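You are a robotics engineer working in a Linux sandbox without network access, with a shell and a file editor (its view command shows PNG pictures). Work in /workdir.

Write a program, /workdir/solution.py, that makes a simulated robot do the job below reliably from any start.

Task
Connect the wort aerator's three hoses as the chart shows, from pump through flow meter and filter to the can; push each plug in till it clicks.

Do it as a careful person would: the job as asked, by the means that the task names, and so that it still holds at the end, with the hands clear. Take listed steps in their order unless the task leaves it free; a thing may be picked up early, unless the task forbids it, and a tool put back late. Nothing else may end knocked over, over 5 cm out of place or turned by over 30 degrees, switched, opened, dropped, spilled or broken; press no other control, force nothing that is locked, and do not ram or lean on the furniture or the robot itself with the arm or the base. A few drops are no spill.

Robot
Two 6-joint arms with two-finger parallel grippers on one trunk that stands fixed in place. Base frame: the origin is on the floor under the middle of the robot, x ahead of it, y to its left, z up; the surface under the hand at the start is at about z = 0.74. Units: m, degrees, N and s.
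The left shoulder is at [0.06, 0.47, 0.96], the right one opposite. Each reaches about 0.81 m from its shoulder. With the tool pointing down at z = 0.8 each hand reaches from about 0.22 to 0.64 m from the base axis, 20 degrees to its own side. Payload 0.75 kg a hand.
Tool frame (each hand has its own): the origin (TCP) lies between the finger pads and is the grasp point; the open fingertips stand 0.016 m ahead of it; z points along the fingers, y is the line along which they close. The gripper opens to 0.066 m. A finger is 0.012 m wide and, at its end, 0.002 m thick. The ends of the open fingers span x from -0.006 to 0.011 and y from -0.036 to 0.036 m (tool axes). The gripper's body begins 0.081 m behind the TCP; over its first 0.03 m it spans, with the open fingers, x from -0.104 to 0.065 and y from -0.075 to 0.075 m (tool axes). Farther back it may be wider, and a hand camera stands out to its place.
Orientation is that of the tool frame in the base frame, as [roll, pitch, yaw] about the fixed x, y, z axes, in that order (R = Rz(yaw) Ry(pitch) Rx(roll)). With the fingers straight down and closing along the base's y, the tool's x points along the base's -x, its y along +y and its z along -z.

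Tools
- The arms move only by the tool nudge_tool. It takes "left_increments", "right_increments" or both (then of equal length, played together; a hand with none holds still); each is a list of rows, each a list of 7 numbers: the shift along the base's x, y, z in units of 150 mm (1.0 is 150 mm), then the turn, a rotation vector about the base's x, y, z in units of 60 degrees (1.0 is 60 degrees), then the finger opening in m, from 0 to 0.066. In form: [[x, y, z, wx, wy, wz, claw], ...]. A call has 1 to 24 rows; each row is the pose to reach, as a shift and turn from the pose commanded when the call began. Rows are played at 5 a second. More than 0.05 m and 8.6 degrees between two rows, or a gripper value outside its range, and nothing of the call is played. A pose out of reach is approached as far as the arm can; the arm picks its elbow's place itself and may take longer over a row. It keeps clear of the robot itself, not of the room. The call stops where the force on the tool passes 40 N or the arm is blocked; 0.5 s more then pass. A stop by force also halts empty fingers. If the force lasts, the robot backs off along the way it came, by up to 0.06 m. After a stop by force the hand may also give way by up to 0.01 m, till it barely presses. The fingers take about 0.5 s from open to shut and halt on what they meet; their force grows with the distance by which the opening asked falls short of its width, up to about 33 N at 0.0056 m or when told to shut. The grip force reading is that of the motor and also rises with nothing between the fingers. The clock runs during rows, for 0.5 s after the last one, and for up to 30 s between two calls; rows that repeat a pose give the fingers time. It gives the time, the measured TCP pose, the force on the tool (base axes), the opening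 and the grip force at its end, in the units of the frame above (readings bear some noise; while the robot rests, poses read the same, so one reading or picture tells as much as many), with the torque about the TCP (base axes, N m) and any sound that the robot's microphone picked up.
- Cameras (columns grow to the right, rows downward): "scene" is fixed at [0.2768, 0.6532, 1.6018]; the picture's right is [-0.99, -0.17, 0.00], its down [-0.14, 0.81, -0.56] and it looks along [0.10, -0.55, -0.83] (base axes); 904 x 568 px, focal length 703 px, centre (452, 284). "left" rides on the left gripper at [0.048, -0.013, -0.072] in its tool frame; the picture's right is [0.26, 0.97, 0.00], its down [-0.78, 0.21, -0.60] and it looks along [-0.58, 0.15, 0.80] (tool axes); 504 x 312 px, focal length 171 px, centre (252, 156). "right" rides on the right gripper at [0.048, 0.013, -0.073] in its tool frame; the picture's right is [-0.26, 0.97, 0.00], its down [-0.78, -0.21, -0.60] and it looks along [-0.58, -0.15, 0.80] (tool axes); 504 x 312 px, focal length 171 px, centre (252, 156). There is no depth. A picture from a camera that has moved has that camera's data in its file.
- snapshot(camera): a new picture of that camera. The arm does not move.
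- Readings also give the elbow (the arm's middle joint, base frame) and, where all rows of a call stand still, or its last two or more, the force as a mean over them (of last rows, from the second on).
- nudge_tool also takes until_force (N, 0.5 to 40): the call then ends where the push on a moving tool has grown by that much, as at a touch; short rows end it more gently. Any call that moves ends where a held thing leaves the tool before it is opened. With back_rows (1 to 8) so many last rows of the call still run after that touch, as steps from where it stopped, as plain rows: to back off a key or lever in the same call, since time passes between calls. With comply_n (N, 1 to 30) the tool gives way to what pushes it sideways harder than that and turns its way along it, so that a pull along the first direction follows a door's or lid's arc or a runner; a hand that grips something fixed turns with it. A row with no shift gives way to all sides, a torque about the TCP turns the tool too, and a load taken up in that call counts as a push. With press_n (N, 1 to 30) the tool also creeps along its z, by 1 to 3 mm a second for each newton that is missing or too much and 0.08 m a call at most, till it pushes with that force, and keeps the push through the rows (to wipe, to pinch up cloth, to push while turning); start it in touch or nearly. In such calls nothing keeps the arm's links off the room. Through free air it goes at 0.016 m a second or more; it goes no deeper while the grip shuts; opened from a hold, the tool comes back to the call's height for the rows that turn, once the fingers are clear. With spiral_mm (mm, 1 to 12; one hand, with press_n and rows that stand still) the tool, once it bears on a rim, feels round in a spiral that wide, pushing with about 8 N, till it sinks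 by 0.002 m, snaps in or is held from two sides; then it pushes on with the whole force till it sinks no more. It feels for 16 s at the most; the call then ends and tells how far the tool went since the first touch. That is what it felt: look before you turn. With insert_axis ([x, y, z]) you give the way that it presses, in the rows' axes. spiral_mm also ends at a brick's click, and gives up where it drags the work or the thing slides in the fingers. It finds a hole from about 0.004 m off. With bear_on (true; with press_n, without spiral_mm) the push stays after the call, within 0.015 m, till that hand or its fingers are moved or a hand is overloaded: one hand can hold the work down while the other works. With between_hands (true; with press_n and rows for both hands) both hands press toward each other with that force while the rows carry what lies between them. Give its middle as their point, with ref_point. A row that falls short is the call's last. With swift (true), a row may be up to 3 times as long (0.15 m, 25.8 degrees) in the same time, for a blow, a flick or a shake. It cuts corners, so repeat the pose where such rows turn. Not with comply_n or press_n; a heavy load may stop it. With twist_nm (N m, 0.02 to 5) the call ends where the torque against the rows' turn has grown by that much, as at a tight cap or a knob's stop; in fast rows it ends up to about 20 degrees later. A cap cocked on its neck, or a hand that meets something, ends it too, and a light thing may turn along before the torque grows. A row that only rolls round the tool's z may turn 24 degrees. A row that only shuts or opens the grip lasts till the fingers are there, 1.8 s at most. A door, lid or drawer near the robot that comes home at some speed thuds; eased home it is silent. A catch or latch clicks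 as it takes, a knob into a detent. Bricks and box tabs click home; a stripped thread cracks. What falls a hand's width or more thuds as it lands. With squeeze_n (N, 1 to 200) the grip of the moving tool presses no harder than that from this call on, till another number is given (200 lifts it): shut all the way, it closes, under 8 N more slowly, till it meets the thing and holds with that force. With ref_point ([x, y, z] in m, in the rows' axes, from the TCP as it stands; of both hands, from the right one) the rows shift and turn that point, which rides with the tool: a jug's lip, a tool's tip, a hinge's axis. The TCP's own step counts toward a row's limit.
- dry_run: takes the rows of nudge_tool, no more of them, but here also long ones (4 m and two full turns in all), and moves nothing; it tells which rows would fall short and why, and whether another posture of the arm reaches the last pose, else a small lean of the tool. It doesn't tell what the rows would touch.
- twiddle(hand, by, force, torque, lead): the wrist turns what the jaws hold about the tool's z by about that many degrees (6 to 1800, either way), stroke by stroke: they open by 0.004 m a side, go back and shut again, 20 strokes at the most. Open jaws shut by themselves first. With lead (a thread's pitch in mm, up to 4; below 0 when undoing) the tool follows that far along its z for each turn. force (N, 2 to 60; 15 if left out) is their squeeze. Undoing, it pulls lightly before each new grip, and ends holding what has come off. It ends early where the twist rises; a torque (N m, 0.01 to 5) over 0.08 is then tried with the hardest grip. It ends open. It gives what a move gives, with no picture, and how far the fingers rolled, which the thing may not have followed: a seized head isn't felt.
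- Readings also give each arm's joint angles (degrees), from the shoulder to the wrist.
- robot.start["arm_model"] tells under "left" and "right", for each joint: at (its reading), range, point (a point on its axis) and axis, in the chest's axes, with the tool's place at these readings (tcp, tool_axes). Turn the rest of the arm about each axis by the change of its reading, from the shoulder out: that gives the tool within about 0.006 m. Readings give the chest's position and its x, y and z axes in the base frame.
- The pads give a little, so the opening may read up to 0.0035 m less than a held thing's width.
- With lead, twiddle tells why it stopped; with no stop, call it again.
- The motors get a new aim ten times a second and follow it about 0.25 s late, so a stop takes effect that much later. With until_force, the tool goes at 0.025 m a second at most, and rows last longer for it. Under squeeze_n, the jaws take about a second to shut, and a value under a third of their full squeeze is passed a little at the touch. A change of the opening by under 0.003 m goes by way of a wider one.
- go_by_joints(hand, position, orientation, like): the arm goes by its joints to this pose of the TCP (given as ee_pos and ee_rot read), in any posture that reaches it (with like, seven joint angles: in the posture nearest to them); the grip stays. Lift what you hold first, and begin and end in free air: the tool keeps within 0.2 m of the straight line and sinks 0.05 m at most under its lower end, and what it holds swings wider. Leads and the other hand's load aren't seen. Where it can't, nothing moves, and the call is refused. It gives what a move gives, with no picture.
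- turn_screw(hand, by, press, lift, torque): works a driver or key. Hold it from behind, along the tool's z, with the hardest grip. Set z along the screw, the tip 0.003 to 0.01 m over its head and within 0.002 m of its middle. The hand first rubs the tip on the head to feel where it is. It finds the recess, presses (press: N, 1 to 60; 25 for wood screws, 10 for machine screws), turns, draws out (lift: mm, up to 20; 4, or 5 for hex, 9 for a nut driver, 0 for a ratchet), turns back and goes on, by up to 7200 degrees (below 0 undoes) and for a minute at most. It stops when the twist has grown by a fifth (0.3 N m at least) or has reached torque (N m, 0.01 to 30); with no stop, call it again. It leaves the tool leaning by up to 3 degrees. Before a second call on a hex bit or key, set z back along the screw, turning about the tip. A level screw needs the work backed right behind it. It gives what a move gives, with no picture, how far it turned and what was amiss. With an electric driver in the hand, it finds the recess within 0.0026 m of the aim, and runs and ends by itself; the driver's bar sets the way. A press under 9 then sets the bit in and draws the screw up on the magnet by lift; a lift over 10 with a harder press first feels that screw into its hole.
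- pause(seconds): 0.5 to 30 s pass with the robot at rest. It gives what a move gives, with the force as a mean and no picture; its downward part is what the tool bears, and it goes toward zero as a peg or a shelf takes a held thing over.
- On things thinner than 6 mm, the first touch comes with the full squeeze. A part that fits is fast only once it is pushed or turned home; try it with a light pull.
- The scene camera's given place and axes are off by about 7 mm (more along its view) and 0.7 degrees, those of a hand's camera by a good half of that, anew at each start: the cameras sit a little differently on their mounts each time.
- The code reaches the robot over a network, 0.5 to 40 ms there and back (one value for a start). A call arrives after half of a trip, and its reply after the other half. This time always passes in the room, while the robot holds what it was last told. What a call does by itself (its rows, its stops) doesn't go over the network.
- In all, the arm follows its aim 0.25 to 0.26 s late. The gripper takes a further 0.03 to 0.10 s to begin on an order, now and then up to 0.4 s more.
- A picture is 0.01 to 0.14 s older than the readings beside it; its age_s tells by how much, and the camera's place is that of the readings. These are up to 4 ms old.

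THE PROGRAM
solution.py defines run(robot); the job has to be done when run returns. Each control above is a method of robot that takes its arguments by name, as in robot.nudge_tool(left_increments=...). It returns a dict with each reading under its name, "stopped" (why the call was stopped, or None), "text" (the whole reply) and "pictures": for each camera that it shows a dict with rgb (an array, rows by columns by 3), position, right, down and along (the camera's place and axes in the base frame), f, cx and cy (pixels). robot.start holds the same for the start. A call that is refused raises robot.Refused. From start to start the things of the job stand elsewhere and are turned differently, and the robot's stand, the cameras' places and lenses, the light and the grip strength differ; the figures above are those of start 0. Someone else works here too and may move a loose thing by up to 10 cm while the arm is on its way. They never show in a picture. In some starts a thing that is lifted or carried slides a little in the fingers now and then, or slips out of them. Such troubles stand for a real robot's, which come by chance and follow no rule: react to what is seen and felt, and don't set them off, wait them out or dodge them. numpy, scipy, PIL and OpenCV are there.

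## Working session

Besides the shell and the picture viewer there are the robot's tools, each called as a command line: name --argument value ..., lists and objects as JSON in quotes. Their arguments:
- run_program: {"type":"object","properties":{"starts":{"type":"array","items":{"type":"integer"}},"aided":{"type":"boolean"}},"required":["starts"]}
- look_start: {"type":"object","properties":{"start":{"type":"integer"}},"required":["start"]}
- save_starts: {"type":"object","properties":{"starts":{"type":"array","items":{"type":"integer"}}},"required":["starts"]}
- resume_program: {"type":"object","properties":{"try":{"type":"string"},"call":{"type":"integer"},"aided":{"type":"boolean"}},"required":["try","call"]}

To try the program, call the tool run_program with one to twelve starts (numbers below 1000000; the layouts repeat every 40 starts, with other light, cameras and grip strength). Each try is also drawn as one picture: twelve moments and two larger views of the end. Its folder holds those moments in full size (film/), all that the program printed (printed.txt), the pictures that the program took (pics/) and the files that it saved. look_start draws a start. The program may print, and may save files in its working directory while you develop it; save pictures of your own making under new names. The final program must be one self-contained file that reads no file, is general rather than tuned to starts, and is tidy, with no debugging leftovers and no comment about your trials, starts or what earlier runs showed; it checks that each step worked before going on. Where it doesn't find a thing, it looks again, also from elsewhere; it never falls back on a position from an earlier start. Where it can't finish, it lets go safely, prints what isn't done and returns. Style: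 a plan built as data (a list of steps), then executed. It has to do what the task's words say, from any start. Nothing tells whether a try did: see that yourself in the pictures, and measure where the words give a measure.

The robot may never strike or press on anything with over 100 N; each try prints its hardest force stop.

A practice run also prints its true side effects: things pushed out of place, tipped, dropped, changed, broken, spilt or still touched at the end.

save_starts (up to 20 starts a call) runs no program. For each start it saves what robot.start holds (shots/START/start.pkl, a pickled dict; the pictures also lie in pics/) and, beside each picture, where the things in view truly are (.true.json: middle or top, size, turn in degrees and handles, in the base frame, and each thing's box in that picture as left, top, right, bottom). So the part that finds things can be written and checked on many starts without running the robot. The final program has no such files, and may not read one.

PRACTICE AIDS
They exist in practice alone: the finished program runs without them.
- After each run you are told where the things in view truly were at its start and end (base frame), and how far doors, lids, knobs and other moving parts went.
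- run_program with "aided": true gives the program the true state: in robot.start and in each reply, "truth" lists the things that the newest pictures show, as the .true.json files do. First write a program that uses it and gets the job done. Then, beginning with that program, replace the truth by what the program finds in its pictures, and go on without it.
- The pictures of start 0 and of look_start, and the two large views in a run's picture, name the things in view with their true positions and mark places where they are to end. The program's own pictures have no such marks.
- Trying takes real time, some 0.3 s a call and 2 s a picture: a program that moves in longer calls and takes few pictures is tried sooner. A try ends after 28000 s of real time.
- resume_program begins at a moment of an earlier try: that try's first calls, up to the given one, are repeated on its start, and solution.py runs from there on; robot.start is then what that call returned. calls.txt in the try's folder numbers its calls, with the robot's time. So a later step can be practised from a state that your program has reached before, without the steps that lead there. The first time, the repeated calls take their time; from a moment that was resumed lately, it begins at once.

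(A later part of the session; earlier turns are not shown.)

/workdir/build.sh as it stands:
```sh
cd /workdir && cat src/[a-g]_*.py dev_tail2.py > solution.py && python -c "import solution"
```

```bash
cd /workdir && cat src/e_plugs.py src/f_job.py
```

```text
# ---------------------------------------------------------------- plugs and hoses

@dataclass
class Plug:
    colour: str
    centre: np.ndarray
    axis: np.ndarray

    def moved(self, pose):
        return Plug(self.colour, pose[0] + pose[1] @ self.centre, pose[1] @ self.axis)

    def colour_lead(self, view, length, rivals=HUES):
        """By how much its own colour prevails over others on a length of hose right behind it."""
        points = self.centre - np.linspace(0.025, 0.025 + length, 12)[None, :, None] * self.axis
        shown = {colour: view.sample(view.hues[colour], points).mean() for colour in rivals}
        return shown.pop(self.colour) - max(shown.values(), default=0)


def find_plugs(view, colours, xs, ys):
    """The plugs lying on a part of the bench: white bars with a coloured hose at one end."""
    step, headings = 0.002, np.radians(np.arange(0, 360, 10))
    points = grid(np.arange(*xs, step), np.arange(*ys, step), LYING_Z)

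    def mean(image, cells, start, end, across):
        offsets = np.add.outer(np.linspace(start, end, 6), 1j * np.array(across)).ravel()
        offsets = np.round(np.outer(np.exp(1j * headings), offsets) / step)
        offsets = (offsets.real * image.shape[1] + offsets.imag).astype(int)
        return image.take(cells[:, None, None] + offsets, mode="clip").mean(2)

    found = []
    for colour in colours:
        covered = view.sample(view.covered(colour), points)
        white, hue = (view.sample(image, points) for image in (view.white, view.hues[colour]))
        white, hue = (np.maximum(image, 0.7 * covered * ndimage.maximum_filter(image, 5))
                      for image in (white, hue))
        blob = cv2.GaussianBlur(white, (0, 0), 2)
        cells = np.flatnonzero((blob > 0.35) & (blob - cv2.blur(white, (25, 25)) > 0.15)
                               & (ndimage.maximum_filter(hue, 30) > 0.5))
        if not len(cells):
            continue
        bar = (mean(white, cells, -0.016, 0.01, [-0.005, 0, 0.005])
               - mean(white, cells, -0.018, 0.018, [-0.017, 0.017])
               - 0.3 * mean(white, cells, 0.027, 0.034, [-0.004, 0.004]))
        tail = (mean(hue, cells, -0.042, -0.026, [-0.0012, 0.0012])
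                - mean(hue, cells, -0.042, -0.026, [-0.01, 0.01]))
        scores = np.maximum(bar, 0) * np.sqrt(np.maximum(tail, 0))
        best = np.bincount(cells, scores.max(1), white.size).reshape(white.shape)
        smooth = cv2.GaussianBlur(best, (0, 0), 1).ravel()[cells]
        for cell, score, rank in zip(cells, scores, smooth):
            if score.max() > 0.45:
                heading = np.angle(np.maximum(score - 0.7 * score.max(), 0) @ np.exp(1j * headings), deg=True)
                found.append((rank, Plug(colour, points.reshape(-1, 3)[cell], level(heading))))
    plugs = []
    for _, plug in sorted(found, key=lambda f: -f[0]):
        if not any(plug.colour == other.colour and distance(plug.centre, other.centre) < 0.03 for other in plugs):
            plugs.append(plug)
    plugs = [fit_lying(view, plug) for plug in plugs]
    plugs = [plug for plug in plugs if plug and plug.colour_lead(view, 0.018, colours) > 0.15]
    plugs.sort(key=lambda plug: -plug.colour_lead(view, 0.018, colours))
    return [plug for rank, plug in enumerate(plugs)
            if all(distance(plug.centre, better.centre) > 0.013 for better in plugs[:rank])]


def depth_inside(view, plug, part, pixels):
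    """How many pixels deep each of some pixels lies within the outline of a part of a plug."""
    first = unit(np.cross(plug.axis, view.position - plug.centre))
    angles = np.linspace(0, 2 * np.pi, 24, endpoint=False)
    ring = np.outer(np.cos(angles), first) + np.outer(np.sin(angles), np.cross(plug.axis, first))
    rims = view.project(np.concatenate([plug.centre + along * plug.axis + radius * ring
                                        for along, radius in part]))
    edges = ConvexHull(rims).equations
    return -(pixels @ edges[:, :2].T + edges[:, 2]).max(1)


def fit_lying(view, plug):
    """Fits a lying plug's outline to the picture; None if it is outside of it."""
    offsets, spread = np.zeros(3), np.array([0.003, 0.003, 0.15])
    images = (view.white, view.hues[plug.colour], 1 - 0.8 * view.covered(plug.colour))
    reach = int(8 + 0.06 * view.focal / distance(view.position, plug.centre))

    def placed(values):
        return Plug(plug.colour, plug.centre + np.r_[values[:2], 0], turn(values[2] * Z) @ plug.axis)

    def misses(values):
        barrel, sleeve, nipple = (expit(depth_inside(view, placed(values), part, pixels) / blur)
                                  for part in (BARREL, SLEEVE, NIPPLE))
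        body = (barrel + (1 - barrel) * nipple * white) * (1 - sleeve)
        return np.r_[bare * (body - white), bare * (sleeve - hue) * (1 - hue * (1 - sleeve)),
                     0.5 * values / spread]

    for blur in (2.5, 1.2, 0.7):
        pixels = np.mgrid[-reach:reach, -reach:reach].reshape(2, -1).T
        pixels = pixels + np.round(view.project(placed(offsets).centre))
        depth = np.max([depth_inside(view, placed(offsets), part, pixels) for part in (BARREL, SLEEVE)], 0)
        pixels = pixels[(depth > -3 * blur) & np.all((pixels >= 0) & (pixels < view.white.shape[::-1]), 1)]
        if len(pixels) < 30:
            return None
        white, hue, bare = (sample(cv2.GaussianBlur(image, (0, 0), 1.4 * blur - 0.6), pixels[:, None])[:, 0]
                            for image in images)
        offsets = least_squares(misses, offsets, x_scale=spread, max_nfev=8, xtol=1e-3, ftol=1e-3).x
    return placed(offsets)


def edge_scores(view, colour, centres, axes, edges, reach):
    """For each edge and each of many placings of a plug, how well the picture shows it there."""
    aside = np.cross(axes, view.position - centres)
    aside /= np.linalg.norm(aside, axis=1, keepdims=True)
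    scores = []
    for places, radius, angles, _, inside in edges:
        along, angle = (g.reshape(-1, 1) for g in np.meshgrid(places, np.radians(angles)))
        outward = np.cross(aside, axes)[:, None] * np.cos(angle) + aside[:, None] * np.sin(angle)
        rim = centres[:, None] + along * axes[:, None] + radius * outward
        pixels = view.project(rim)
        across = view.project(rim + 1e-4 * outward) - pixels
        across *= reach / np.linalg.norm(across, axis=2, keepdims=True)
        image = view.tint if inside == "white" else view.logs
        step = sample(image, pixels - across) - sample(image, pixels + across)
        if inside == "white":
            strength = np.maximum(-step, 0) / 0.06
        elif inside == "hose":
            red, blue = unit(HUES[colour])
            strength = np.maximum(step @ [red, -red - blue, blue], 0) / 0.6
        else:
            strength = np.sqrt(step.mean(2) ** 2 + 48 * step.var(2)) / 0.4
        scores.append(np.mean(strength / (strength + 1), axis=1))
    return np.array(scores)


def match_plug(view, plug, sideways, edges, ranges, spread):
    """Finds a plug near where it is expected: slid along, up or sideways, and tipped.

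    Gives the plug, and how well the colour of its sleeve shows.
    """
    up, best = np.cross(plug.axis, sideways), np.zeros(4)
    for half, counts, reach in (ranges + (1.8,), ((0.0024, 0.0012, 0.0009, 0.05), (9, 9, 7, 7), 1.3),
                                ((0.001, 0.0005, 0.0003, 0.02), (7, 7, 5, 7), 1.1)):
        offsets = best + list(product(*map(np.linspace, -np.array(half), half, counts)))
        axes = np.cos(offsets[:, 3:]) * plug.axis + np.sin(offsets[:, 3:]) * up
        centres = plug.centre + 0.004 * (axes - plug.axis) + offsets[:, :3] @ [plug.axis, up, sideways]
        scores = edge_scores(view, plug.colour, centres, axes, edges, reach)
        index = np.argmax([edge[3] for edge in edges] @ scores
                          - 0.016 * np.hypot(1, offsets / spread).sum(1))
        best = offsets[index]
    return Plug(plug.colour, centres[index], axes[index]), scores[:, index]


def trace_hose(view, plug, length):
    """Points a centimetre apart on the hose behind a plug, as far as it can be followed."""
    trail, heading, misses = [plug.centre - 0.03 * plug.axis], heading_of(-plug.axis), 0
    swings = np.arange(-30, 31, 3.0)
    while len(trail) < length / 0.01 and misses < 4:
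        ways = np.array([level(heading + swing) for swing in swings])
        start = np.r_[trail[-1][:2], BENCH_Z + 0.004]
        points = start + ways[:, None] * np.linspace(0.005, 0.02, 6)[:, None]
        seen = view.sample(view.hues[plug.colour], points).mean(1)
        misses = 0 if seen.max() > 0.3 else misses + 1
        heading += 0 if misses else np.average(swings, weights=np.maximum(seen - 0.8 * seen.max(), 0))
        trail.append(start + 0.01 * level(heading))
    return np.array(trail[:len(trail) - misses])


def hose_points(view, colour, xs, ys):
    points = grid(np.arange(*xs, 0.002), np.arange(*ys, 0.002), BENCH_Z + 0.004)
    return points[view.sample(view.hues[colour], points) > 0.7]


def hidden_plug(view, colour, side, xs, ys):
    """Where a plug that does not show would be: past the last of its hose on one side."""
    points = hose_points(view, colour, xs, ys)
    if len(points) < 100:
        return None
    end = points[np.argsort(side * points[:, 1])[-10]]
    axis = unit(end - points[np.linalg.norm(points - end, axis=1) < 0.03].mean(0) + 1e-6 * side * Y)
    return Plug(colour, np.r_[end[:2], LYING_Z] + 0.03 * axis, axis)


@dataclass
class Sighting:
    """A loose plug as seen in a view, and the points around it that other things take up."""
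    view: View
    plug: Plug
    loose: np.ndarray  # hoses and plugs that give way
    fast: np.ndarray  # hoses that are plugged in


def is_clear(points, middle, heading, behind, ahead, aside):
    along, across = np.array([level(heading), level(heading + 90)]) @ (points - middle).T
    return not np.any((-behind < along) & (along < ahead) & (abs(across) < aside))


@dataclass
class Grip:
    """A way to take hold of a plug that lies on the bench, by its barrel or by its hose."""
    arm: Arm
    plug: Plug
    point: np.ndarray
    radius: float
    heading: float
    tilt: float
    roll: float
    opening: float

    def pose(self, raised=0.0):
        """The pose with the shut fingertips on the bench, or raised from there along the way in."""
        axes, down = tool_axes(self.heading, self.tilt, self.roll), tool_axes(self.heading, 0, self.roll)[:, 2]
        position = self.point - axes @ (HEEL + TOE) / 2
        corners = [corner + side * (self.radius + 0.001) * Y
                   for corner in (HEEL, FINGERTIP, TOE) for side in (1, -1)]
        lowest = position[2] + np.min(corners @ axes[2])
        return position + down * (BENCH_Z + raised - lowest) / down[2], axes

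    def moves(self, places):
        """The same grip with the plug at other places; from far along the hose it can only pull."""
        lead = self.point - self.plug.centre
        if np.linalg.norm(lead) < 0.09:
            for place in places:
                swing = heading_of(place.axis) - heading_of(self.plug.axis)
                yield replace(self, plug=place, point=place.centre + turn(np.radians(swing) * Z) @ lead,
                              heading=self.heading + swing)
        for swing in (0, 25, -25, 50, -50) if self.radius == HOSE_RADIUS else ():
            yield replace(self, point=self.point + 0.08 * level(heading_of(lead) + swing))

    def avoids(self, points, margin=0.0):
        """Whether the open fingers come down clear of some points on the bench."""
        lean = (0.012 + 2 * margin) * np.sin(np.radians(self.tilt))
        return is_clear(points, self.point, self.heading, 0.011 + margin + max(lean, 0),
                        0.011 + margin - min(lean, 0), self.opening / 2 + 0.003 + margin)


def barrel_grips(arm, plug, swings, rolls, tilts, along=-0.0035):
    """Grips on a plug's barrel, the straightest first. Shutting the fingers lines the plug up."""
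    point = plug.centre + along * plug.axis
    for swing, roll, tilt in sorted(product(swings, rolls, tilts), key=lambda c: np.hypot(c[0] / 12, c[1] / 9)):
        heading = heading_of(plug.axis) + swing
        lined_up = Plug(plug.colour, point - along * level(heading), level(heading))
        for play in (0.014, 0.007):
            yield Grip(arm, lined_up, point, PLUG_RADIUS, heading, tilt, roll,
                       2 * PLUG_RADIUS + play + 0.0004 * abs(swing))


def hose_grips(arms, sighting):
    """Grips on the hose behind a plug, the nearest to the plug first."""
    trail = trace_hose(sighting.view, sighting.plug, 0.26)
    for ahead, point, behind in zip(trail[::2], trail[1::2], trail[2::2]):
        for arm, roll, tilt, swing in product(arms, (0, 12, -12, 24, -24, 36, -36), (10, 28, -15),
                                              (0, 20, -20, 180)):
            yield Grip(arm, sighting.plug, point, HOSE_RADIUS, heading_of(ahead - behind) + swing,
                       tilt, roll, 0.024)


# ---------------------------------------------------------------- the job

class Job:
    # Views of the row: (distance from it, offset along it, height), then heading and tilt.
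    SURVEY = (((0.17, 0.25, 0.16), 0, 38), ((0.12, 0.21, 0.11), 25, 32), ((0.12, 0.20, 0.10), -15, 48),
              ((0.17, 0.09, 0.15), 0, 28), ((0.12, 0.06, 0.11), 0, 42))
    SECOND_SURVEY = (((0.15, 0.36, 0.13), 0, 45), ((0.14, 0.28, 0.10), 0, 50), ((0.14, 0.14, 0.10), 0, 50),
                     ((0.16, 0.0, 0.12), -15, 45))
    # Views of the bench: places as above, then tilt.
    SCAN = (((0.24, 0.24, 0.32), 8), ((0.17, 0.11, 0.23), 15), ((0.17, 0.36, 0.21), 20),
            ((0.25, 0.09, 0.21), 0), ((0.25, 0.29, 0.21), 0), ((0.15, 0.24, 0.14), 25))

    def __init__(self, robot):
        self.left, self.right = self.arms = Arm(robot, "left"), Arm(robot, "right")
        self.rig = Rig(0.45)
        self.hoses = {}  # the colour of the hose for each socket
        self.tried = {socket: [] for socket in SOCKETS}  # where its plug has been reached for
        self.allowed_gap = dict.fromkeys(SOCKETS, -np.inf)  # how far out its plug may seem to stand

    # ------------------------------------------------------------ getting about

    def other(self, arm):
        return self.right if arm is self.left else self.left

    def arm_for(self, socket):
        return self.left if self.rig.ys[socket] > self.rig.middle else self.right

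    def free(self, arm, pose, opening=None):
        return arm.ease(pose) > 0 and self.rig.clearance(pose, opening or arm.span) > 0

    def travel(self, arm, goal, step=0.04, rest=2):
        """Goes to a pose by the first of several ways that keeps off the devices."""
        start = arm.pose

        def drawn_back(pose):
            return np.r_[min(pose[0][0], self.rig.face_x - 0.11), pose[0][1:]], pose[1]

        middle = (drawn_back(start)[0] + drawn_back(goal)[0]) / 2
        turned = arm.path(start, goal)
        upright = (middle + 0.02 * Z, tool_axes(tool_angles(turned[len(turned) // 2][1])[0], 0))
        inward = ((upright[0] + [0.3, arm.side * 0.25, middle[2]]) / 2, upright[1])
        ways = [[], [drawn_back(goal)], [drawn_back(start)], [drawn_back(start), drawn_back(goal)]]
        ways += [way for via in (upright, inward)
                 for way in ([via], [drawn_back(start), via, drawn_back(goal)])]
        ease = min(0, arm.ease(start), arm.ease(goal)) - 2
        room = min(0.005, *(self.rig.clearance(p, arm.span) for p in (start, goal))) - 0.002
        for way in ways:
            stops = [start, *way, goal]
            if all(arm.ease(pose) > ease and self.rig.clearance(pose, arm.span) > room
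                   for leg in zip(stops, stops[1:]) for pose in arm.path(*leg, step=0.02)):
                for via in way:
                    arm.move(via, step, rest=0)
                return arm.move(goal, step, rest)
        raise Trouble(f"the {arm.name} arm has no clear way")

    def park(self, arm):
        home = np.array([0.22, arm.side * 0.38, 1.03])
        if np.linalg.norm(arm.pose[0] - home) > 0.04:
            self.travel(arm, (home, tool_axes(0, 0)), rest=0)

    def use(self, arm):
        """Gets the other arm out of the way."""
        self.park(self.other(arm))

    def look_from(self, arm, position, heading, tilt):
        """A picture from a place, with the hand rolled as the wrist needs; None if out of reach."""
        for roll in (0, 10, -10, 20, -20, 30):
            pose = np.array(position), tool_axes(arm.side * heading, tilt, arm.side * roll)
            if arm.ease(pose) > 8 and self.free(arm, pose):
                self.use(arm)
                self.travel(arm, pose)
                return arm.look()
        return None

    # ------------------------------------------------------------ the survey

    def find_row(self):
        """Roughly, the distance of the row of sockets and the middle of it."""
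        mouths, looks = [], []
        for x, y, z, tilt in ((0.29, 0.2, 0.98, 32), (0.3, 0.3, 0.92, 42), (0.32, 0.12, 0.92, 42)):
            for arm in self.arms:
                view = self.look_from(arm, (x, arm.side * y, z), 0, tilt)
                if view:
                    looks.append((view, find_sockets(view, np.arange(0.42, 0.68, 0.05))))
                    mouths += [view.meet(pixel, 2, SOCKET_Z) for pixel in looks[-1][1]]
            face_x = np.median([m[0] for m in mouths] or [0])
            ys = [m[1] for m in mouths if abs(m[0] - face_x) < 0.05]
            if len(ys) >= 5 and np.ptp(ys) > 0.35:
                return face_x, (max(ys) + min(ys)) / 2, looks
        raise Trouble("the sockets are not in sight")

    def survey(self):
        for arm in self.arms:
            arm.grip(WIDE)
        self.rig.face_x, middle, looks = self.find_row()
        for places in (self.SURVEY, self.SECOND_SURVEY):
            for arm in self.arms[::-1]:
                for (back, offset, height), heading, tilt in places:
                    place = (self.rig.face_x - back, middle + arm.side * offset, BENCH_Z + height)
                    view = self.look_from(arm, place, heading, tilt)
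                    if view:
                        looks.append((view, find_sockets(view, self.rig.face_x + np.array([-0.025, 0, 0.025]))))
            heels = {arm: find_heels([view for view, _ in looks if view.arm is arm]) for arm in self.arms}
            if self.rig.measure(looks, heels):
                return True
        raise Trouble("the six sockets could not all be made out")
```

```bash
cd /workdir && cat src/g_job.py
```

```text
    # ------------------------------------------------------------ finding plugs

    @property
    def bench(self):
        """The x and y ranges in which the hoses may lie."""
        return (0.1, self.rig.face_x + 0.07), (self.rig.ys["can AIR"] - 0.3, self.rig.ys["pump OUT"] + 0.33)

    def loose_plugs(self, view):
        colours = [colour for colour in HUES if len(self.rig.anchors(colour)) < 2]
        seats = [view.meet(view.project(self.rig.seat(socket)), 2, LYING_Z) for socket in self.rig.seated]
        return [plug for plug in find_plugs(view, colours, *self.bench)
                if all(distance(plug.centre, seat) > 0.025 for seat in seats)]

    def sighting(self, view, plugs, own):
        loose = [grid(np.linspace(-0.02, 0.02, 9), (-0.007, 0, 0.007), 0).reshape(-1, 3)
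                 @ [plug.axis, np.cross(Z, plug.axis), Z] + plug.centre for plug in plugs if plug is not own]
        fast = [self.rig.seat(socket) - np.outer(np.arange(0, 0.07, 0.005), X) for socket in self.rig.seated]
        for colour in HUES.keys() - {own.colour}:
            (fast if self.rig.anchors(colour) else loose).append(hose_points(view, colour, *self.bench))
        return Sighting(view, own, *(np.concatenate([np.zeros((0, 3)), *part]) for part in (loose, fast)))

    def scan(self, arm):
        """Yields views of an arm's half of the bench, each from another place, with their plugs."""
        for (back, offset, height), tilt in self.SCAN:
            arm.grip(WIDE)
            view = self.look_from(arm, (self.rig.face_x - back, self.rig.middle + arm.side * offset,
                                        BENCH_Z + height), 0, tilt)
            if view:
                yield view, self.loose_plugs(view)

    def choose_hoses(self):
        """The hose that lies nearest to the devices goes in first, so that no other covers it."""
        nearest = dict.fromkeys(HUES, 0.0)
        for arm in self.arms:
            for _, plugs in islice(self.scan(arm), 1):
                for plug in plugs:
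                    nearest[plug.colour] = max(nearest[plug.colour], plug.centre[0])
        for ends, colour in zip(CHART, sorted(nearest, key=nearest.get, reverse=True)):
            self.hoses.update(dict.fromkeys(ends, colour))
        return True

    def search(self, socket):
        """Sights the loose plug of a socket's hose that is nearest to it; None if none shows."""
        arm, colour, found = self.arm_for(socket), self.hoses[socket], []
        for scout in (arm, self.other(arm)):
            for view, plugs in self.scan(scout):
                found += [(view, plugs, plug) for plug in plugs if plug.colour == colour]
                if found:
                    view, plugs, plug = max(found, key=lambda f: arm.side * f[2].centre[1])
                    on_this_side = arm.side * (plug.centre[1] - self.rig.middle) > 0
                    if on_this_side or scout is not arm or self.rig.anchors(colour):
                        return self.sighting(view, plugs, plug)
        return None

    def look_again(self, arm, earlier):
        """A close look at a plug that has been sighted from farther off."""
        view, sought = arm.look(), earlier.plug
        plugs = self.loose_plugs(view)
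        same = [p for p in plugs if p.colour == sought.colour and distance(p.centre, sought.centre) < 0.15]
        if not same:
            raise Trouble(f"the {sought.colour} plug is no longer where it was")
        now = self.sighting(view, plugs, min(same, key=lambda p: distance(p.centre, sought.centre)))
        farther = np.linalg.norm(earlier.loose - now.plug.centre, axis=1) > 0.04
        return replace(now, loose=np.concatenate([earlier.loose[farther], now.loose]),
                       fast=earlier.fast)

    # ------------------------------------------------------------ taking hold

    def possible(self, grip):
        position, axes = grip.pose()
        return ((position + axes @ PALM)[0] > PLATFORM_X
                and all(self.free(grip.arm, grip.pose(raised), grip.opening) for raised in (0, 0.025, 0.05)))

    def tries_at(self, socket, point):
        return sum(distance(point, tried) < 0.015 for tried in self.tried[socket])

    def working_grip(self, socket, sighting):
        """A grip with which the plug can be pushed home. Loose hoses are avoided at first."""
        grips = barrel_grips(self.arm_for(socket), sighting.plug,
                             range(-32, 33, 8), range(-18, 19, 6), [GRIP_TILT])
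        crowded = len(self.tried[socket]) >= 3
        return next((grip for grip in grips
                     if self.tries_at(socket, grip.point) < 2 and grip.avoids(sighting.fast, 0.005)
                     and (grip.avoids(sighting.loose) or crowded and grip.opening < 0.03)
                     and self.possible(grip)), None)

    def hover(self, grip):
        arm = grip.arm
        self.use(arm)
        position, axes = grip.pose(0.05)
        above = position + 0.04 * Z, axes
        arm.opening = grip.opening
        if distance(arm.pose[0], position) > 0.04 and self.free(arm, above, grip.opening):
            self.travel(arm, above, rest=0)
        self.travel(arm, (position, axes))

    def take(self, grip):
        arm = grip.arm
        arm.load, arm.opening = grip, grip.opening
        arm.settle(grip.pose(0.02), 0.0012, tries=3)
        arm.move(grip.pose(), step=0.012, rest=1, touching=True)
        above = arm.pose[0][2] - grip.pose()[0][2]
        if above > 0.0065:
            raise Trouble(f"the {arm.name} fingers came down on something")
        if above > 0.001:
            arm.move(grip.pose(above), rest=1, touching=True)
        arm.shut_on(grip.radius)
        held = grip.plug.moved(inverted(arm.pose))
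        arm.held = Plug(held.colour, held.centre * [1, 0, 1], unit(held.axis * [1, 0, 1]))

    def lift(self, arm, height):
        """Takes what is held out from under the sockets and up to a height."""
        position, axes = arm.pose
        back = max(0.0, position[0] - self.rig.face_x + 0.08)
        if back > 0.02:
            self.travel(arm, (position + [-back, 0, 0.015], axes), step=0.015, rest=0)
        self.travel(arm, (np.r_[position[:2], height] - back * X, axes), step=0.025, rest=0)

    def set_down(self, grip):
        self.travel(grip.arm, grip.pose(0.05), step=0.025, rest=1)
        grip.arm.move(grip.pose(0.004), step=0.02, rest=1, touching=True)
        self.let_go(grip.arm)

    def let_go(self, arm):
        """Opens the fingers and draws them off upward."""
        arm.grip(arm.opening or min(arm.load.opening if arm.load else WIDE, 0.03))
        arm.held = arm.load = None
        position, axes = arm.pose
        away = -finger_direction(axes) - 0.2 * axes[:, 2]
        arm.move((position + 0.025 * away, axes), step=0.02, rest=0)
        arm.move((position + 0.045 * away + 0.02 * Z, axes), rest=0)

    # ------------------------------------------------------------ moving a plug to a better place

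    def free_places(self, socket, sighting):
        """Places in front of a socket where its plug is easily picked up, the handiest first."""
        arm, plug, places = self.arm_for(socket), sighting.plug, []
        least = min(0.03 + 0.012 * len(self.tried[socket]), 0.09)
        taken = np.concatenate([sighting.loose, sighting.fast])
        for back, aside, heading in product(np.arange(0.07, 0.2, 0.02), np.arange(-0.08, 0.23, 0.02),
                                            (0, 25, 50, 75)):
            centre = np.array([self.rig.face_x - back, self.rig.ys[socket] + arm.side * aside, LYING_Z])
            place = Plug(plug.colour, centre, level(arm.side * heading))
            grips = islice(barrel_grips(arm, place, [0], [0, 10, -10], [GRIP_TILT]), 0, None, 2)
            if (distance(centre, plug.centre) > least and back + 0.08 * place.axis[0] < BENCH_DEPTH
                    and all(distance(centre, a) < HOSE_LENGTH - 0.09 for a in self.rig.anchors(plug.colour))
                    and any(arm.ease(grip.pose()) > 6 and self.possible(grip) for grip in grips)):
                room = np.linalg.norm(taken - centre + 0.01 * place.axis, axis=1).min(initial=0.045)
                way = distance(centre, plug.centre) + 0.08 * distance(place.axis, plug.axis)
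                places.append((way - 6 * room, place))
        return [place for _, place in sorted(places, key=lambda p: p[0])]

    def rough_grips(self, socket, sighting, seen):
        """Any grips on a plug or on its hose that will do to move it, the most promising first."""
        def drawbacks(grip):
            return (self.tries_at(socket, grip.point) + 12 * distance(grip.point, sighting.plug.centre)
                    + 0.5 * (not grip.avoids(sighting.fast, 0.008)) + 1.2 * (not grip.avoids(sighting.loose)))

        arms = sorted(self.arms, key=lambda arm: distance(arm.shoulder, sighting.plug.centre))
        grips = list(hose_grips(arms, sighting))
        for arm, along in product(arms, (-0.0035, 0.005) if seen else ()):
            grips += barrel_grips(arm, sighting.plug, (0, 15, -15, 30, -30), (0, 12, -12, 24, -24),
                                  (10, 28, -15), along)
        return sorted((grip for grip in grips if grip.avoids(sighting.fast, 0.002)), key=drawbacks)

    def shift(self, socket, sighting, seen=True):
        """Moves a plug that cannot be picked up properly where it lies."""
        grips, places = self.rough_grips(socket, sighting, seen), self.free_places(socket, sighting)
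        for count in (12, 100):
            for grip in islice(filter(self.possible, grips), 30):
                for laid in grip.moves(places[:count]):
                    if laid.point[0] > min(self.rig.face_x - BENCH_DEPTH, grip.point[0]) and self.possible(laid):
                        self.tried[socket].append(grip.point)
                        self.hover(grip)
                        self.take(grip)
                        self.lift(grip.arm, BENCH_Z + 0.06)
                        return self.set_down(laid)
        self.tried[socket].append(sighting.plug.centre + Z)
        raise Trouble(f"the {sighting.plug.colour} plug lies where neither hand can take it")

    def draw_into_sight(self, socket):
        """Pulls at the hose of a plug that does not show."""
        arm = self.arm_for(socket)
        for view, plugs in self.scan(arm):
            plug = hidden_plug(view, self.hoses[socket], arm.side, (0.1, self.rig.face_x), self.bench[1])
            if plug:
                return self.shift(socket, self.sighting(view, plugs, plug), seen=False)
        raise Trouble(f"the {self.hoses[socket]} hose is not in sight")

    def pick_up(self, socket):
        """Takes up the plug for a socket, or else moves it; tells whether it is held."""
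        sighting = self.search(socket)
        if not sighting:
            self.draw_into_sight(socket)
            return False
        grip = self.working_grip(socket, sighting)
        for _ in range(3):
            if not grip:
                break
            try:
                self.hover(grip)
                sighting = self.look_again(grip.arm, sighting)
            except Trouble:
                self.tried[socket].append(grip.point)
                raise
            planned, grip = grip, self.working_grip(socket, sighting)
            if grip and distance(grip.point, planned.point) < 0.02:
                self.tried[socket].append(grip.point)
                self.take(grip)
                self.lift(grip.arm, CARRY_Z)
                return True
        self.shift(socket, sighting)
        return False

    # ------------------------------------------------------------ plugging in

    def aim(self, arm, socket):
        """The hand's pose with its plug home in a socket, rolled as wrist and devices allow."""
        tilt = np.degrees(np.arctan2(arm.held.axis[2], -arm.held.axis[0]))
        poses = []
        for extra, roll in product((0, 2, -2, 4), range(-35, 36, 5)):
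            axes = tool_axes(0, tilt + extra, roll)
            position = self.rig.seat(socket) + PLUG_TIP * X - axes @ (arm.held.centre + PLUG_TIP * arm.held.axis)
            ease = min(arm.ease((position - back * X, axes)) for back in (0, 0.05, 0.11))
            room = self.rig.clearance((position, axes), arm.width, fingers=False)
            if ease > 0 and room > -0.003:
                merit = min(ease, 14) + 1000 * min(room, 0.004) - 0.15 * abs(roll) - 2 * abs(extra)
                poses.append((merit, (position, axes)))
        if not poses:
            raise Trouble(f"the plug sits askew in the {arm.name} fingers")
        return max(poses, key=lambda p: p[0])[1]

    def measure_held(self, arm, socket):
        """Looks, in front of a socket, at how the plug sits in the fingers: it may have slid."""
        position, axes = self.aim(arm, socket)
        _, tilt, roll = tool_angles(axes)
        gate = position + [-0.11, 0, 0.005], tool_axes(0, tilt - 8, roll)
        if distance(arm.pose[0][1:], position[1:]) > 0.03:
            self.travel(arm, (np.r_[gate[0][:2], CARRY_Z], gate[1]), step=0.025, rest=0)
        arm.move(gate, step=0.025)
        view = arm.look()
        seen, shown = match_plug(view, arm.held.moved(view.hand), view.hand[1][:, 1], (*REAR_EDGES, FRONT_EDGE),
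                                 ((0.009, 0.006, 0, 0.42), (13, 21, 1, 33)), (0.003, 0.001, 0.0004, 0.06))
        self.dev_held(arm, seen, np.r_[shown, seen.colour_lead(view, 0.008)])
        if shown[0] < 0.2 or seen.colour_lead(view, 0.008) < 0.3:
            raise Trouble(f"the plug does not show in the {arm.name} fingers")
        arm.held = seen.moved(inverted(view.hand))

    def press(self, arm, socket, seated):
        """Pushes the held plug ever harder toward its seat; tells whether it has entered."""
        position, axes = seated
        arm.sounds.clear()
        with suppress(Trouble):
            if arm.pose[0][0] < position[0] - 0.012:
                arm.move((position - 0.010 * X, axes), step=0.005, rest=1, touching=True, push=0.3)
            for force in (1.5, 3, 4.5, 6, 7.5):
                ahead = np.r_[arm.pose[0][0] + 0.004, position[1:]]
                arm.move((ahead, axes), step=0.01, touching=True, push=force)
                short = position - arm.pose[0]
                self.dev_note(force, -short, arm.sounds)
                on_rim = force >= 3 and short[0] > 0.0105
                if "snap" in arm.sounds or on_rim or short[0] < -0.008 or np.linalg.norm(short[1:]) > 0.006:
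                    break
        entered = "snap" in arm.sounds or arm.pose[0][0] > position[0] - 0.007
        if "snap" in arm.sounds:
            self.allowed_gap[socket] = 0.004
        if entered:
            self.dev_look(arm, "pushed")
            self.rig.seated[socket], arm.held = arm.held.colour, None
            arm.move(arm.pose, step=0.02, rest=1, touching=True)
        return entered

    def insert(self, socket):
        """Tries the likeliest places of the socket's bore in turn until the held plug goes in."""
        arm = self.arm_for(socket)
        offsets = grid(0, *[np.arange(-0.006, 0.0061, 0.0005)] * 2).reshape(-1, 3)
        catches = np.linalg.norm(offsets[:, None] - offsets, axis=2) < 0.0018
        chance = np.exp(-np.sum(offsets ** 2, axis=1) / (2 * 0.002 ** 2))
        for _ in range(7):
            self.measure_held(arm, socket)
            position, axes = self.aim(arm, socket)
            target = position + offsets[np.argmax(catches @ chance)]
            arm.move((target - 0.05 * X, axes), step=0.025)
            for back in (0.03, 0.021, 0.0185, 0.016):
                arm.move((target - back * X, axes), step=0.02, rest=1)
                if back < 0.03 and distance(arm.pose[0][1:], target[1:]) < 0.001:
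                    break
            tried = (arm.pose[0] - position) * [0, 1, 1]
            self.dev_look(arm, "before")
            if self.press(arm, socket, (target, axes)):
                return self.let_go(arm)
            chance *= 1 - 0.7 * np.exp(-(np.linalg.norm(offsets - tried, axis=1) / 0.002) ** 4)
            arm.move((np.r_[position[0] - 0.04, arm.pose[0][1:]], axes), step=0.02, rest=1, touching=True)
        raise Trouble("the plug does not find the bore")

    def gap(self, socket):
        """How far the plug in a socket is seen to stand out from its seat."""
        arm, seat = self.arm_for(socket), self.rig.seat(socket)
        for back, height, tilt in ((0.035, 0.07, 27), (0.05, 0.085, 32), (0.08, 0.06, 40)):
            view = self.look_from(arm, seat + [-back, 0, height], 0, tilt)
            if view:
                seen, shown = match_plug(view, Plug(self.rig.seated[socket], seat - 0.005 * X, X), Y, REAR_EDGES,
                                         ((0.009, 0, 0.002, 0), (19, 1, 5, 1)), (0.02, 0.0002, 0.001, 0.01))
                self.dev_gap(socket, seat[0] - seen.centre[0] - 0.0007, shown)
                if shown[0] > 0.25 and shown[3] > 0.35:
                    return seat[0] - seen.centre[0] - 0.0007
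        del self.rig.seated[socket]
        self.allowed_gap[socket] = -np.inf
        raise Trouble("no plug shows in the socket")

    def push_on(self, socket, gap):
        """Takes a fresh hold of a plug that is not all the way in, and pushes again."""
        arm = self.arm_for(socket)
        straight = next(barrel_grips(arm, Plug(self.rig.seated[socket], LYING_Z * Z, X), [0], [0], [GRIP_TILT]))
        arm.grip(straight.opening)
        arm.held = straight.plug.moved(inverted(straight.pose()))
        position, axes = self.aim(arm, socket)
        start, down = position - gap * X, finger_direction(axes)
        self.travel(arm, (start - 0.05 * down, axes))
        arm.settle((start - 0.02 * down, axes), 0.001, tries=3)
        arm.settle((start, axes), 0.0008)
        arm.shut_on(PLUG_RADIUS)
        self.allowed_gap[socket] = 0.0012
        self.press(arm, socket, (position, axes))
        self.let_go(arm)

    # ------------------------------------------------------------ steps

    def connect(self, socket):
        """Does the next thing that a socket needs; tells whether its plug is seen to be home."""
        if socket not in self.rig.seated:
            if not self.pick_up(socket):
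                return False
            self.insert(socket)
        gap = self.gap(socket)
        if gap > self.allowed_gap[socket]:
            self.push_on(socket, gap)
            return False
        self.allowed_gap[socket] = min(self.allowed_gap[socket], max(gap, -0.001) + 0.0012)
        return True

    def recover(self):
        """Puts back whatever is carried and takes the hands off the bench."""
        for arm in self.arms:
            with suppress(Trouble):
                if arm.held and arm.load and arm.width > 0.002:
                    self.lift(arm, max(arm.pose[0][2], BENCH_Z + 0.06))
                    self.set_down(arm.load)
            with suppress(Trouble):
                if not arm.opening or arm.pose[0][2] < CARRY_Z:
                    self.let_go(arm)

    def withdraw(self):
        for arm in self.arms:
            self.park(arm)
        return True


# ---------------------------------------------------------------- the plan

@dataclass
class Step:
    """Something to get done: `action` is tried again until it reports success."""
    name: str
    action: object
    arguments: tuple = ()
    tries: int = 3


CHART_ORDER = [socket for ends in CHART for socket in ends]
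PLAN = [
    Step("find the sockets", Job.survey),
    Step("choose a hose for each link", Job.choose_hoses),
    *(Step(f"plug into {socket}", Job.connect, (socket,), 20) for socket in CHART_ORDER),
    *(Step(f"check {socket} again", Job.connect, (socket,), 12) for socket in CHART_ORDER),
    Step("take the hands away", Job.withdraw),
]


def carry_out(job, step):
    for _ in range(step.tries):
        try:
            if step.action(job, *step.arguments):
                return True
        except Trouble as trouble:
            print(f"{step.name}: {trouble}")
            job.recover()
    return False


def run(robot):
    job = Job(robot)
    for number, step in enumerate(PLAN):
        if not carry_out(job, step):
            carry_out(job, PLAN[-1])
            print("Not done:", "; ".join(left.name for left in PLAN[number:-1] or [step]))
            return
    print("All six plugs are home.")
```

```bash
cd /workdir && cat dev_tail2.py st.py
```

```text
import pickle, time, traceback
np.set_printoptions(precision=1, suppress=True, linewidth=200)
_run=run
import builtins
_f=open('dev.txt','w')
def print(*a,**k):
    builtins.print(*a,**k,file=_f,flush=True)
    t=' '.join(map(str,a))
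    if ': ' in t or t.startswith(('END','   !','Trace')): builtins.print(t[:900] if 'Trace' in t or 'File' in t else t[:130])
def run(robot):
    LOG=[]; CALLS=[]; ST=dict(job=None,t=0,tag='',socket='')
    def tplugs(tr):
        out=[]
        for t in tr or []:
            if t['name']=='hose plug':
                c=np.array(t['centre'])
                hs=[(np.linalg.norm(np.array(k)-c),np.array(k),x['name'].split()[0]) for x in tr if 'corners' in x and x['name'].endswith('hose') for k in x['corners']]
                if not hs: continue
                d,e,col=min(hs,key=lambda t:abs(t[0]-0.0255)); out.append(dict(p=c,u=unit(c-e),colour=col,tilt=t.get('tilt')))
        return out
    def look(self):
        r=self.robot.snapshot(camera=self.name); LOG.append(dict(arm=self.name,pic=r['pictures'][self.name],read=self.read,truth=r.get('truth'),opening=self.opening,tag=ST['tag'],socket=ST['socket'],held=self.held and (self.held.colour,self.held.centre.copy(),self.held.axis.copy()),width=self.width,seated=dict(ST['job'].rig.seated)))
        return View(r['pictures'][self.name],self)
    Arm.look=look
    _take=Arm.take
    def take(self,reply):
        ST['t']=reply.get('time',0); _take(self,reply); CALLS.append(dict(t=ST['t'],arm=self.name,F=reply.get(self.name+'_contact_force'),w=self.width,o=getattr(self,'opening',0),pose=self.pose,sent=getattr(self,'sent',None),read=self.read,stopped=reply.get('stopped'),heard=reply.get('heard'),load=getattr(self,'load',None) and self.load.pose()))
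        if reply.get('heard') not in (None,'snap') or (reply.get('stopped') and 'sank' not in reply['stopped']): print('   !',ST['t'],self.name,reply.get('heard'),(reply.get('stopped') or '').replace('the force on the tool passed its limit','force').split(' (the read')[0].split('; the comm')[0],'o%.0f'%(1000*self.opening))
    Arm.take=take
    def dev_look(self,arm,tag,rest=0):
        if rest: arm.play([arm.sent]*rest)
        ST['tag']=tag; arm.look(); ST['tag']=''
        if arm.held:
            m=arm.held.moved(arm.pose); fx=self.rig.face_x; sh=np.array([fx-(0.4635+0.05*round((fx-0.4635)/0.05)),0,0])
            T=tplugs(LOG[-1]['truth'])
            if T:
                t=min(T,key=lambda t:distance(t['p'],m.centre)); y0=self.rig.ys['pump OUT']; y0=0.17+0.05*round((y0-0.17)/0.05)
                seat=np.array([fx-sh[0]-0.0075,y0+[0,-.145,-.215,-.33,-.40,-.56][SOCKETS.index(ST['socket'])],0.79])
                if tag in('before','pushed'): print('  %-7s'%tag,'t=%.0f'%ST['t'],'model',1000*(m.centre-self.rig.seat(ST['socket'])),'true',1000*(t['p']-seat),'tilt',t['tilt'],'head %.0f'%heading_of(t['u']),arm.sounds if 'push' in tag else '')
    Job.dev_look=dev_look
    def dev_note(self,f,d,snd): print('   f%g'%f,1000*d,*snd,end='\n' if snd else '')
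    Job.dev_note=dev_note
    def wrapm(name,f):
        g=getattr(Job,name)
        def h(self,*a,**k):
            ST['job']=self; return f(g,self,*a,**k)
        setattr(Job,name,h)
    def w_take(g,self,grip):
        try: g(self,grip)
        finally: print('  take t=%.0f'%ST['t'],grip.arm.name,'r%.0f'%(1000*grip.radius),1000*(grip.point-[self.rig.face_x,self.rig.ys['pump OUT'],0])[:2],'h%.0f t%.0f r%.0f o%.0f'%(grip.heading,grip.tilt,grip.roll,1000*grip.opening),'off',1000*(grip.arm.pose[0]-grip.pose()[0]),'w %.1f'%(1000*grip.arm.width))
    wrapm('take',w_take)
    def w_plug(g,self,s):
        if ST['socket']!=s: print(s,self.hoses[s],'t=%.0f'%ST['t'])
        ST['socket']=s; return g(self,s)
    wrapm('connect',w_plug)
    wrapm('survey',lambda g,self:g(self))
    for st in PLAN: st.action=getattr(Job,st.action.__name__ if st.action.__name__!='h' else 'connect')
    def tagged(tag):
        def w(g,self,*a):
            ST['tag']=tag
            try: return g(self,*a)
            finally: ST['tag']=''
        return w
    wrapm('measure_held',tagged('gate')); wrapm('gap',tagged('gap'))
    def w_shift(g,self,s,si,seen=True): print('  shift: t=%.0f'%ST['t'],s,1000*(si.plug.centre-[self.rig.face_x,self.rig.ys['pump OUT'],0])[:2],'h%.0f'%heading_of(si.plug.axis),seen); return g(self,s,si,seen)
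    wrapm('shift',w_shift)
    def w_po(g,self,s,gap): print('  push_on: t=%.0f'%ST['t'],s,'%.1f'%(1000*gap)); return g(self,s,gap)
    wrapm('push_on',w_po)
    def dev_held(self,arm,seen,shown):
        m=arm.held.moved(arm.pose); print('  held',1000*(seen.centre-m.centre),'pitch %.1f'%np.degrees(seen.axis[2]-m.axis[2]),np.round(100*shown).astype(int))
    Job.dev_held=dev_held
    def dev_gap(self,s,gap,shown): print('  gap %.1f'%(1000*gap),np.round(100*shown).astype(int))
    Job.dev_gap=dev_gap
    def w_la(g,self,*a):
        ST['tag']='hover'
        try: return g(self,*a)
        finally: ST['tag']=''
    wrapm('look_again',w_la)
    def w_sd(g,self,grip): print('  set down',1000*(grip.point-[self.rig.face_x,self.rig.ys['pump OUT'],0])[:2],'h%.0f'%grip.heading); return g(self,grip)
    wrapm('set_down',w_sd)
    try: _run(robot)
    except Exception: print(traceback.format_exc()[-900:])
    job=ST['job']; print('END t=%.0f'%ST['t'],len(job.rig.seated),'pics',len(LOG),'cpu %.0f'%time.process_time())
    pickle.dump(dict(log=LOG,calls=CALLS,start={k:v for k,v in robot.start.items() if k!='pictures'},errors={a.name:a.errors for a in job.arms},face_x=job.rig.face_x,ys=job.rig.ys),open('log.pkl','wb'))
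import sys,glob,re,numpy as np
G=[];H=[];B=[];SN=[];miss=0;ok=0
for p in sorted(sum((glob.glob('runs/'+a+'/dev.txt') for a in sys.argv[1:]),[])):
    t=open(p).read()
    G+=[(float(a),*map(int,b.split())) for a,b in re.findall(r'gap (-?[\d.]+) \[([^\]]*)\]',t)]
    H+=[(*map(float,a.split()),float(b),*map(int,c.split())) for a,b,c in re.findall(r'held \[([^\]]*)\] pitch (-?[\d.]+) \[([^\]]*)\]',t)]
    for m in re.finditer(r'before  t=(\d+) model \[([^\]]*)\] true \[([^\]]*)\] tilt (\S+)[^\n]*\n([^\n]*)',t):
        s='snap' in m.group(5).split('pushed')[0]; ok+=s; miss+=not s
        B.append([*(np.array(m.group(3).split(),float)-np.array(m.group(2).split(),float)),float(m.group(4))-90])
        if s: SN.append(float(re.findall(r' f([\d.]+)',m.group(5))[-1]))
        else: print(p[5:-8],re.sub(r' +',' ',m.group(0).replace('\n',' '))[:210])
np.set_printoptions(precision=1,suppress=True,linewidth=150)
for n,E in (('gap',G),('held',H),('true-model',B)):
    E=np.array(E)
    if len(E): print(n,len(E),'med',np.median(E,0),'sd',E.std(0),'min',E.min(0),'max',E.max(0))
print('ok',ok,'miss',miss,'snap at',np.unique(SN,return_counts=True))
```

```bash
cd /workdir && sh build.sh && echo built
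```

```text
built
```

run_program --starts '[20,21,22,23,24]'

```text
start 20: the program ran to its end; ended at 350 s after 240 calls; force stops 0; side effects: none; picture: runs/027_start20/film.png
truly, at the start (base frame, m): yellow hose middle [0.32, 0.139, 0.744]; hose plug middle [0.323, 0.401, 0.748], turned -179.0 degrees; hose plug middle [0.339, -0.122, 0.748], turned 3.0 degrees; red hose middle [0.413, 0.131, 0.744]; hose plug middle [0.37, 0.389, 0.748], turned -169.0 degrees; hose plug middle [0.478, -0.123, 0.748], turned 13.0 degrees; blue hose middle [0.381, 0.052, 0.744]; hose plug middle [0.354, 0.312, 0.748], turned -172.0 degrees; hose plug middle [0.431, -0.205, 0.748], turned 9.0 degrees
truly, at the end (base frame, m): yellow hose middle [0.397, -0.066, 0.768]; hose plug middle [0.506, 0.105, 0.79], turned 83.0 degrees; hose plug middle [0.505, -0.24, 0.79], turned -88.0 degrees; red hose middle [0.396, 0.155, 0.762]; hose plug middle [0.506, 0.32, 0.79], turned 90.0 degrees; hose plug middle [0.506, -0.01, 0.79], turned 95.0 degrees; blue hose middle [0.382, 0.046, 0.762]; hose plug middle [0.506, 0.175, 0.79], turned 82.0 degrees; hose plug middle [0.506, -0.08, 0.79], turned 99.0 degrees
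END t=350 6 pics 57 cpu 19

start 21: the program ran to its end; ended at 349 s after 237 calls; force stops 0; side effects: none; picture: runs/027_start21/film.png
truly, at the start (base frame, m): yellow hose middle [0.451, 0.154, 0.744]; hose plug middle [0.441, 0.416, 0.748], turned -176.0 degrees; hose plug middle [0.484, -0.106, 0.748], turned 6.0 degrees; red hose middle [0.325, 0.06, 0.744]; hose plug middle [0.316, 0.321, 0.748], turned -176.0 degrees; hose plug middle [0.356, -0.2, 0.748], turned 5.0 degrees; blue hose middle [0.436, -0.012, 0.745]; hose plug middle [0.507, 0.239, 0.748], turned 171.0 degrees; hose plug middle [0.385, -0.268, 0.748], turned -14.0 degrees
truly, at the end (base frame, m): yellow hose middle [0.431, 0.047, 0.762]; hose plug middle [0.556, 0.175, 0.79], turned -83.0 degrees; hose plug middle [0.556, -0.08, 0.79], turned 92.0 degrees; red hose middle [0.448, -0.066, 0.768]; hose plug middle [0.556, 0.105, 0.79], turned 67.0 degrees; hose plug middle [0.557, -0.24, 0.79], turned -89.0 degrees; blue hose middle [0.446, 0.155, 0.762]; hose plug middle [0.556, 0.32, 0.79], turned 89.0 degrees; hose plug middle [0.556, -0.01, 0.79], turned -105.0 degrees
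END t=349 6 pics 56 cpu 18

start 22: the program ran to its end; ended at 343 s after 233 calls; force stops 0; side effects: none; picture: runs/027_start22/film.png
truly, at the start (base frame, m): yellow hose middle [0.295, 0.086, 0.744]; hose plug middle [0.321, 0.347, 0.748], turned 176.0 degrees; hose plug middle [0.291, -0.175, 0.748], turned -2.0 degrees; red hose middle [0.474, 0.023, 0.744]; hose plug middle [0.485, 0.284, 0.748], turned 179.0 degrees; hose plug middle [0.486, -0.239, 0.748], turned 1.0 degrees; blue hose middle [0.38, 0.059, 0.744]; hose plug middle [0.36, 0.32, 0.748], turned -174.0 degrees; hose plug middle [0.423, -0.199, 0.748], turned 7.0 degrees
truly, at the end (base frame, m): yellow hose middle [0.398, -0.116, 0.768]; hose plug middle [0.506, 0.055, 0.79], turned 82.0 degrees; hose plug middle [0.506, -0.29, 0.79], turned -89.0 degrees; red hose middle [0.396, 0.105, 0.762]; hose plug middle [0.506, 0.27, 0.79], turned 90.0 degrees; hose plug middle [0.506, -0.06, 0.79], turned -119.0 degrees; blue hose middle [0.382, -0.003, 0.762]; hose plug middle [0.506, 0.125, 0.79], turned -89.0 degrees; hose plug middle [0.506, -0.13, 0.79], turned 92.0 degrees
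END t=343 6 pics 56 cpu 18

start 23: the program ran to its end; ended at 380 s after 254 calls; force stops 0; side effects: none; picture: runs/027_start23/film.png
truly, at the start (base frame, m): yellow hose middle [0.313, 0.227, 0.744]; hose plug middle [0.339, 0.488, 0.748], turned 11.0 degrees; hose plug middle [0.317, -0.035, 0.748], turned -177.0 degrees; red hose middle [0.521, 0.171, 0.744]; hose plug middle [0.543, 0.431, 0.748], turned 177.0 degrees; hose plug middle [0.522, -0.091, 0.748], turned -1.0 degrees; blue hose middle [0.34, 0.102, 0.744]; hose plug middle [0.38, 0.359, 0.748], turned 165.0 degrees; hose plug middle [0.348, -0.159, 0.748], turned 1.0 degrees
truly, at the end (base frame, m): yellow hose middle [0.447, -0.016, 0.767]; hose plug middle [0.556, 0.155, 0.79], turned -75.0 degrees; hose plug middle [0.556, -0.19, 0.79], turned -93.0 degrees; red hose middle [0.446, 0.207, 0.762]; hose plug middle [0.556, 0.37, 0.789], turned 86.0 degrees; hose plug middle [0.556, 0.04, 0.79], turned -83.0 degrees; blue hose middle [0.432, 0.096, 0.762]; hose plug middle [0.556, 0.225, 0.789], turned -80.0 degrees; hose plug middle [0.556, -0.03, 0.79], turned 126.0 degrees
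plug into meter IN: the right fingers came down on something
END t=380 6 pics 62 cpu 19

start 24: the program ran to its end; ended at 354 s after 235 calls; force stops 0; side effects: none; picture: runs/027_start24/film.png
truly, at the start (base frame, m): yellow hose middle [0.413, 0.146, 0.744]; hose plug middle [0.483, 0.399, 0.748], turned 169.0 degrees; hose plug middle [0.367, -0.112, 0.748], turned -4.0 degrees; red hose middle [0.523, -0.039, 0.744]; hose plug middle [0.524, 0.223, 0.748], turned -178.0 degrees; hose plug middle [0.544, -0.3, 0.748], turned 3.0 degrees; blue hose middle [0.382, 0.081, 0.746]; hose plug middle [0.358, 0.33, 0.748], turned 173.0 degrees; hose plug middle [0.469, -0.158, 0.748], turned 6.0 degrees
truly, at the end (base frame, m): yellow hose middle [0.431, 0.048, 0.763]; hose plug middle [0.556, 0.175, 0.79], turned -91.0 degrees; hose plug middle [0.556, -0.08, 0.79], turned 98.0 degrees; red hose middle [0.446, 0.155, 0.761]; hose plug middle [0.556, 0.32, 0.79], turned 87.0 degrees; hose plug middle [0.556, -0.01, 0.79], turned -94.0 degrees; blue hose middle [0.45, -0.066, 0.763]; hose plug middle [0.556, 0.105, 0.79], turned 79.0 degrees; hose plug middle [0.556, -0.24, 0.79], turned -101.0 degrees
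END t=354 6 pics 56 cpu 20
```

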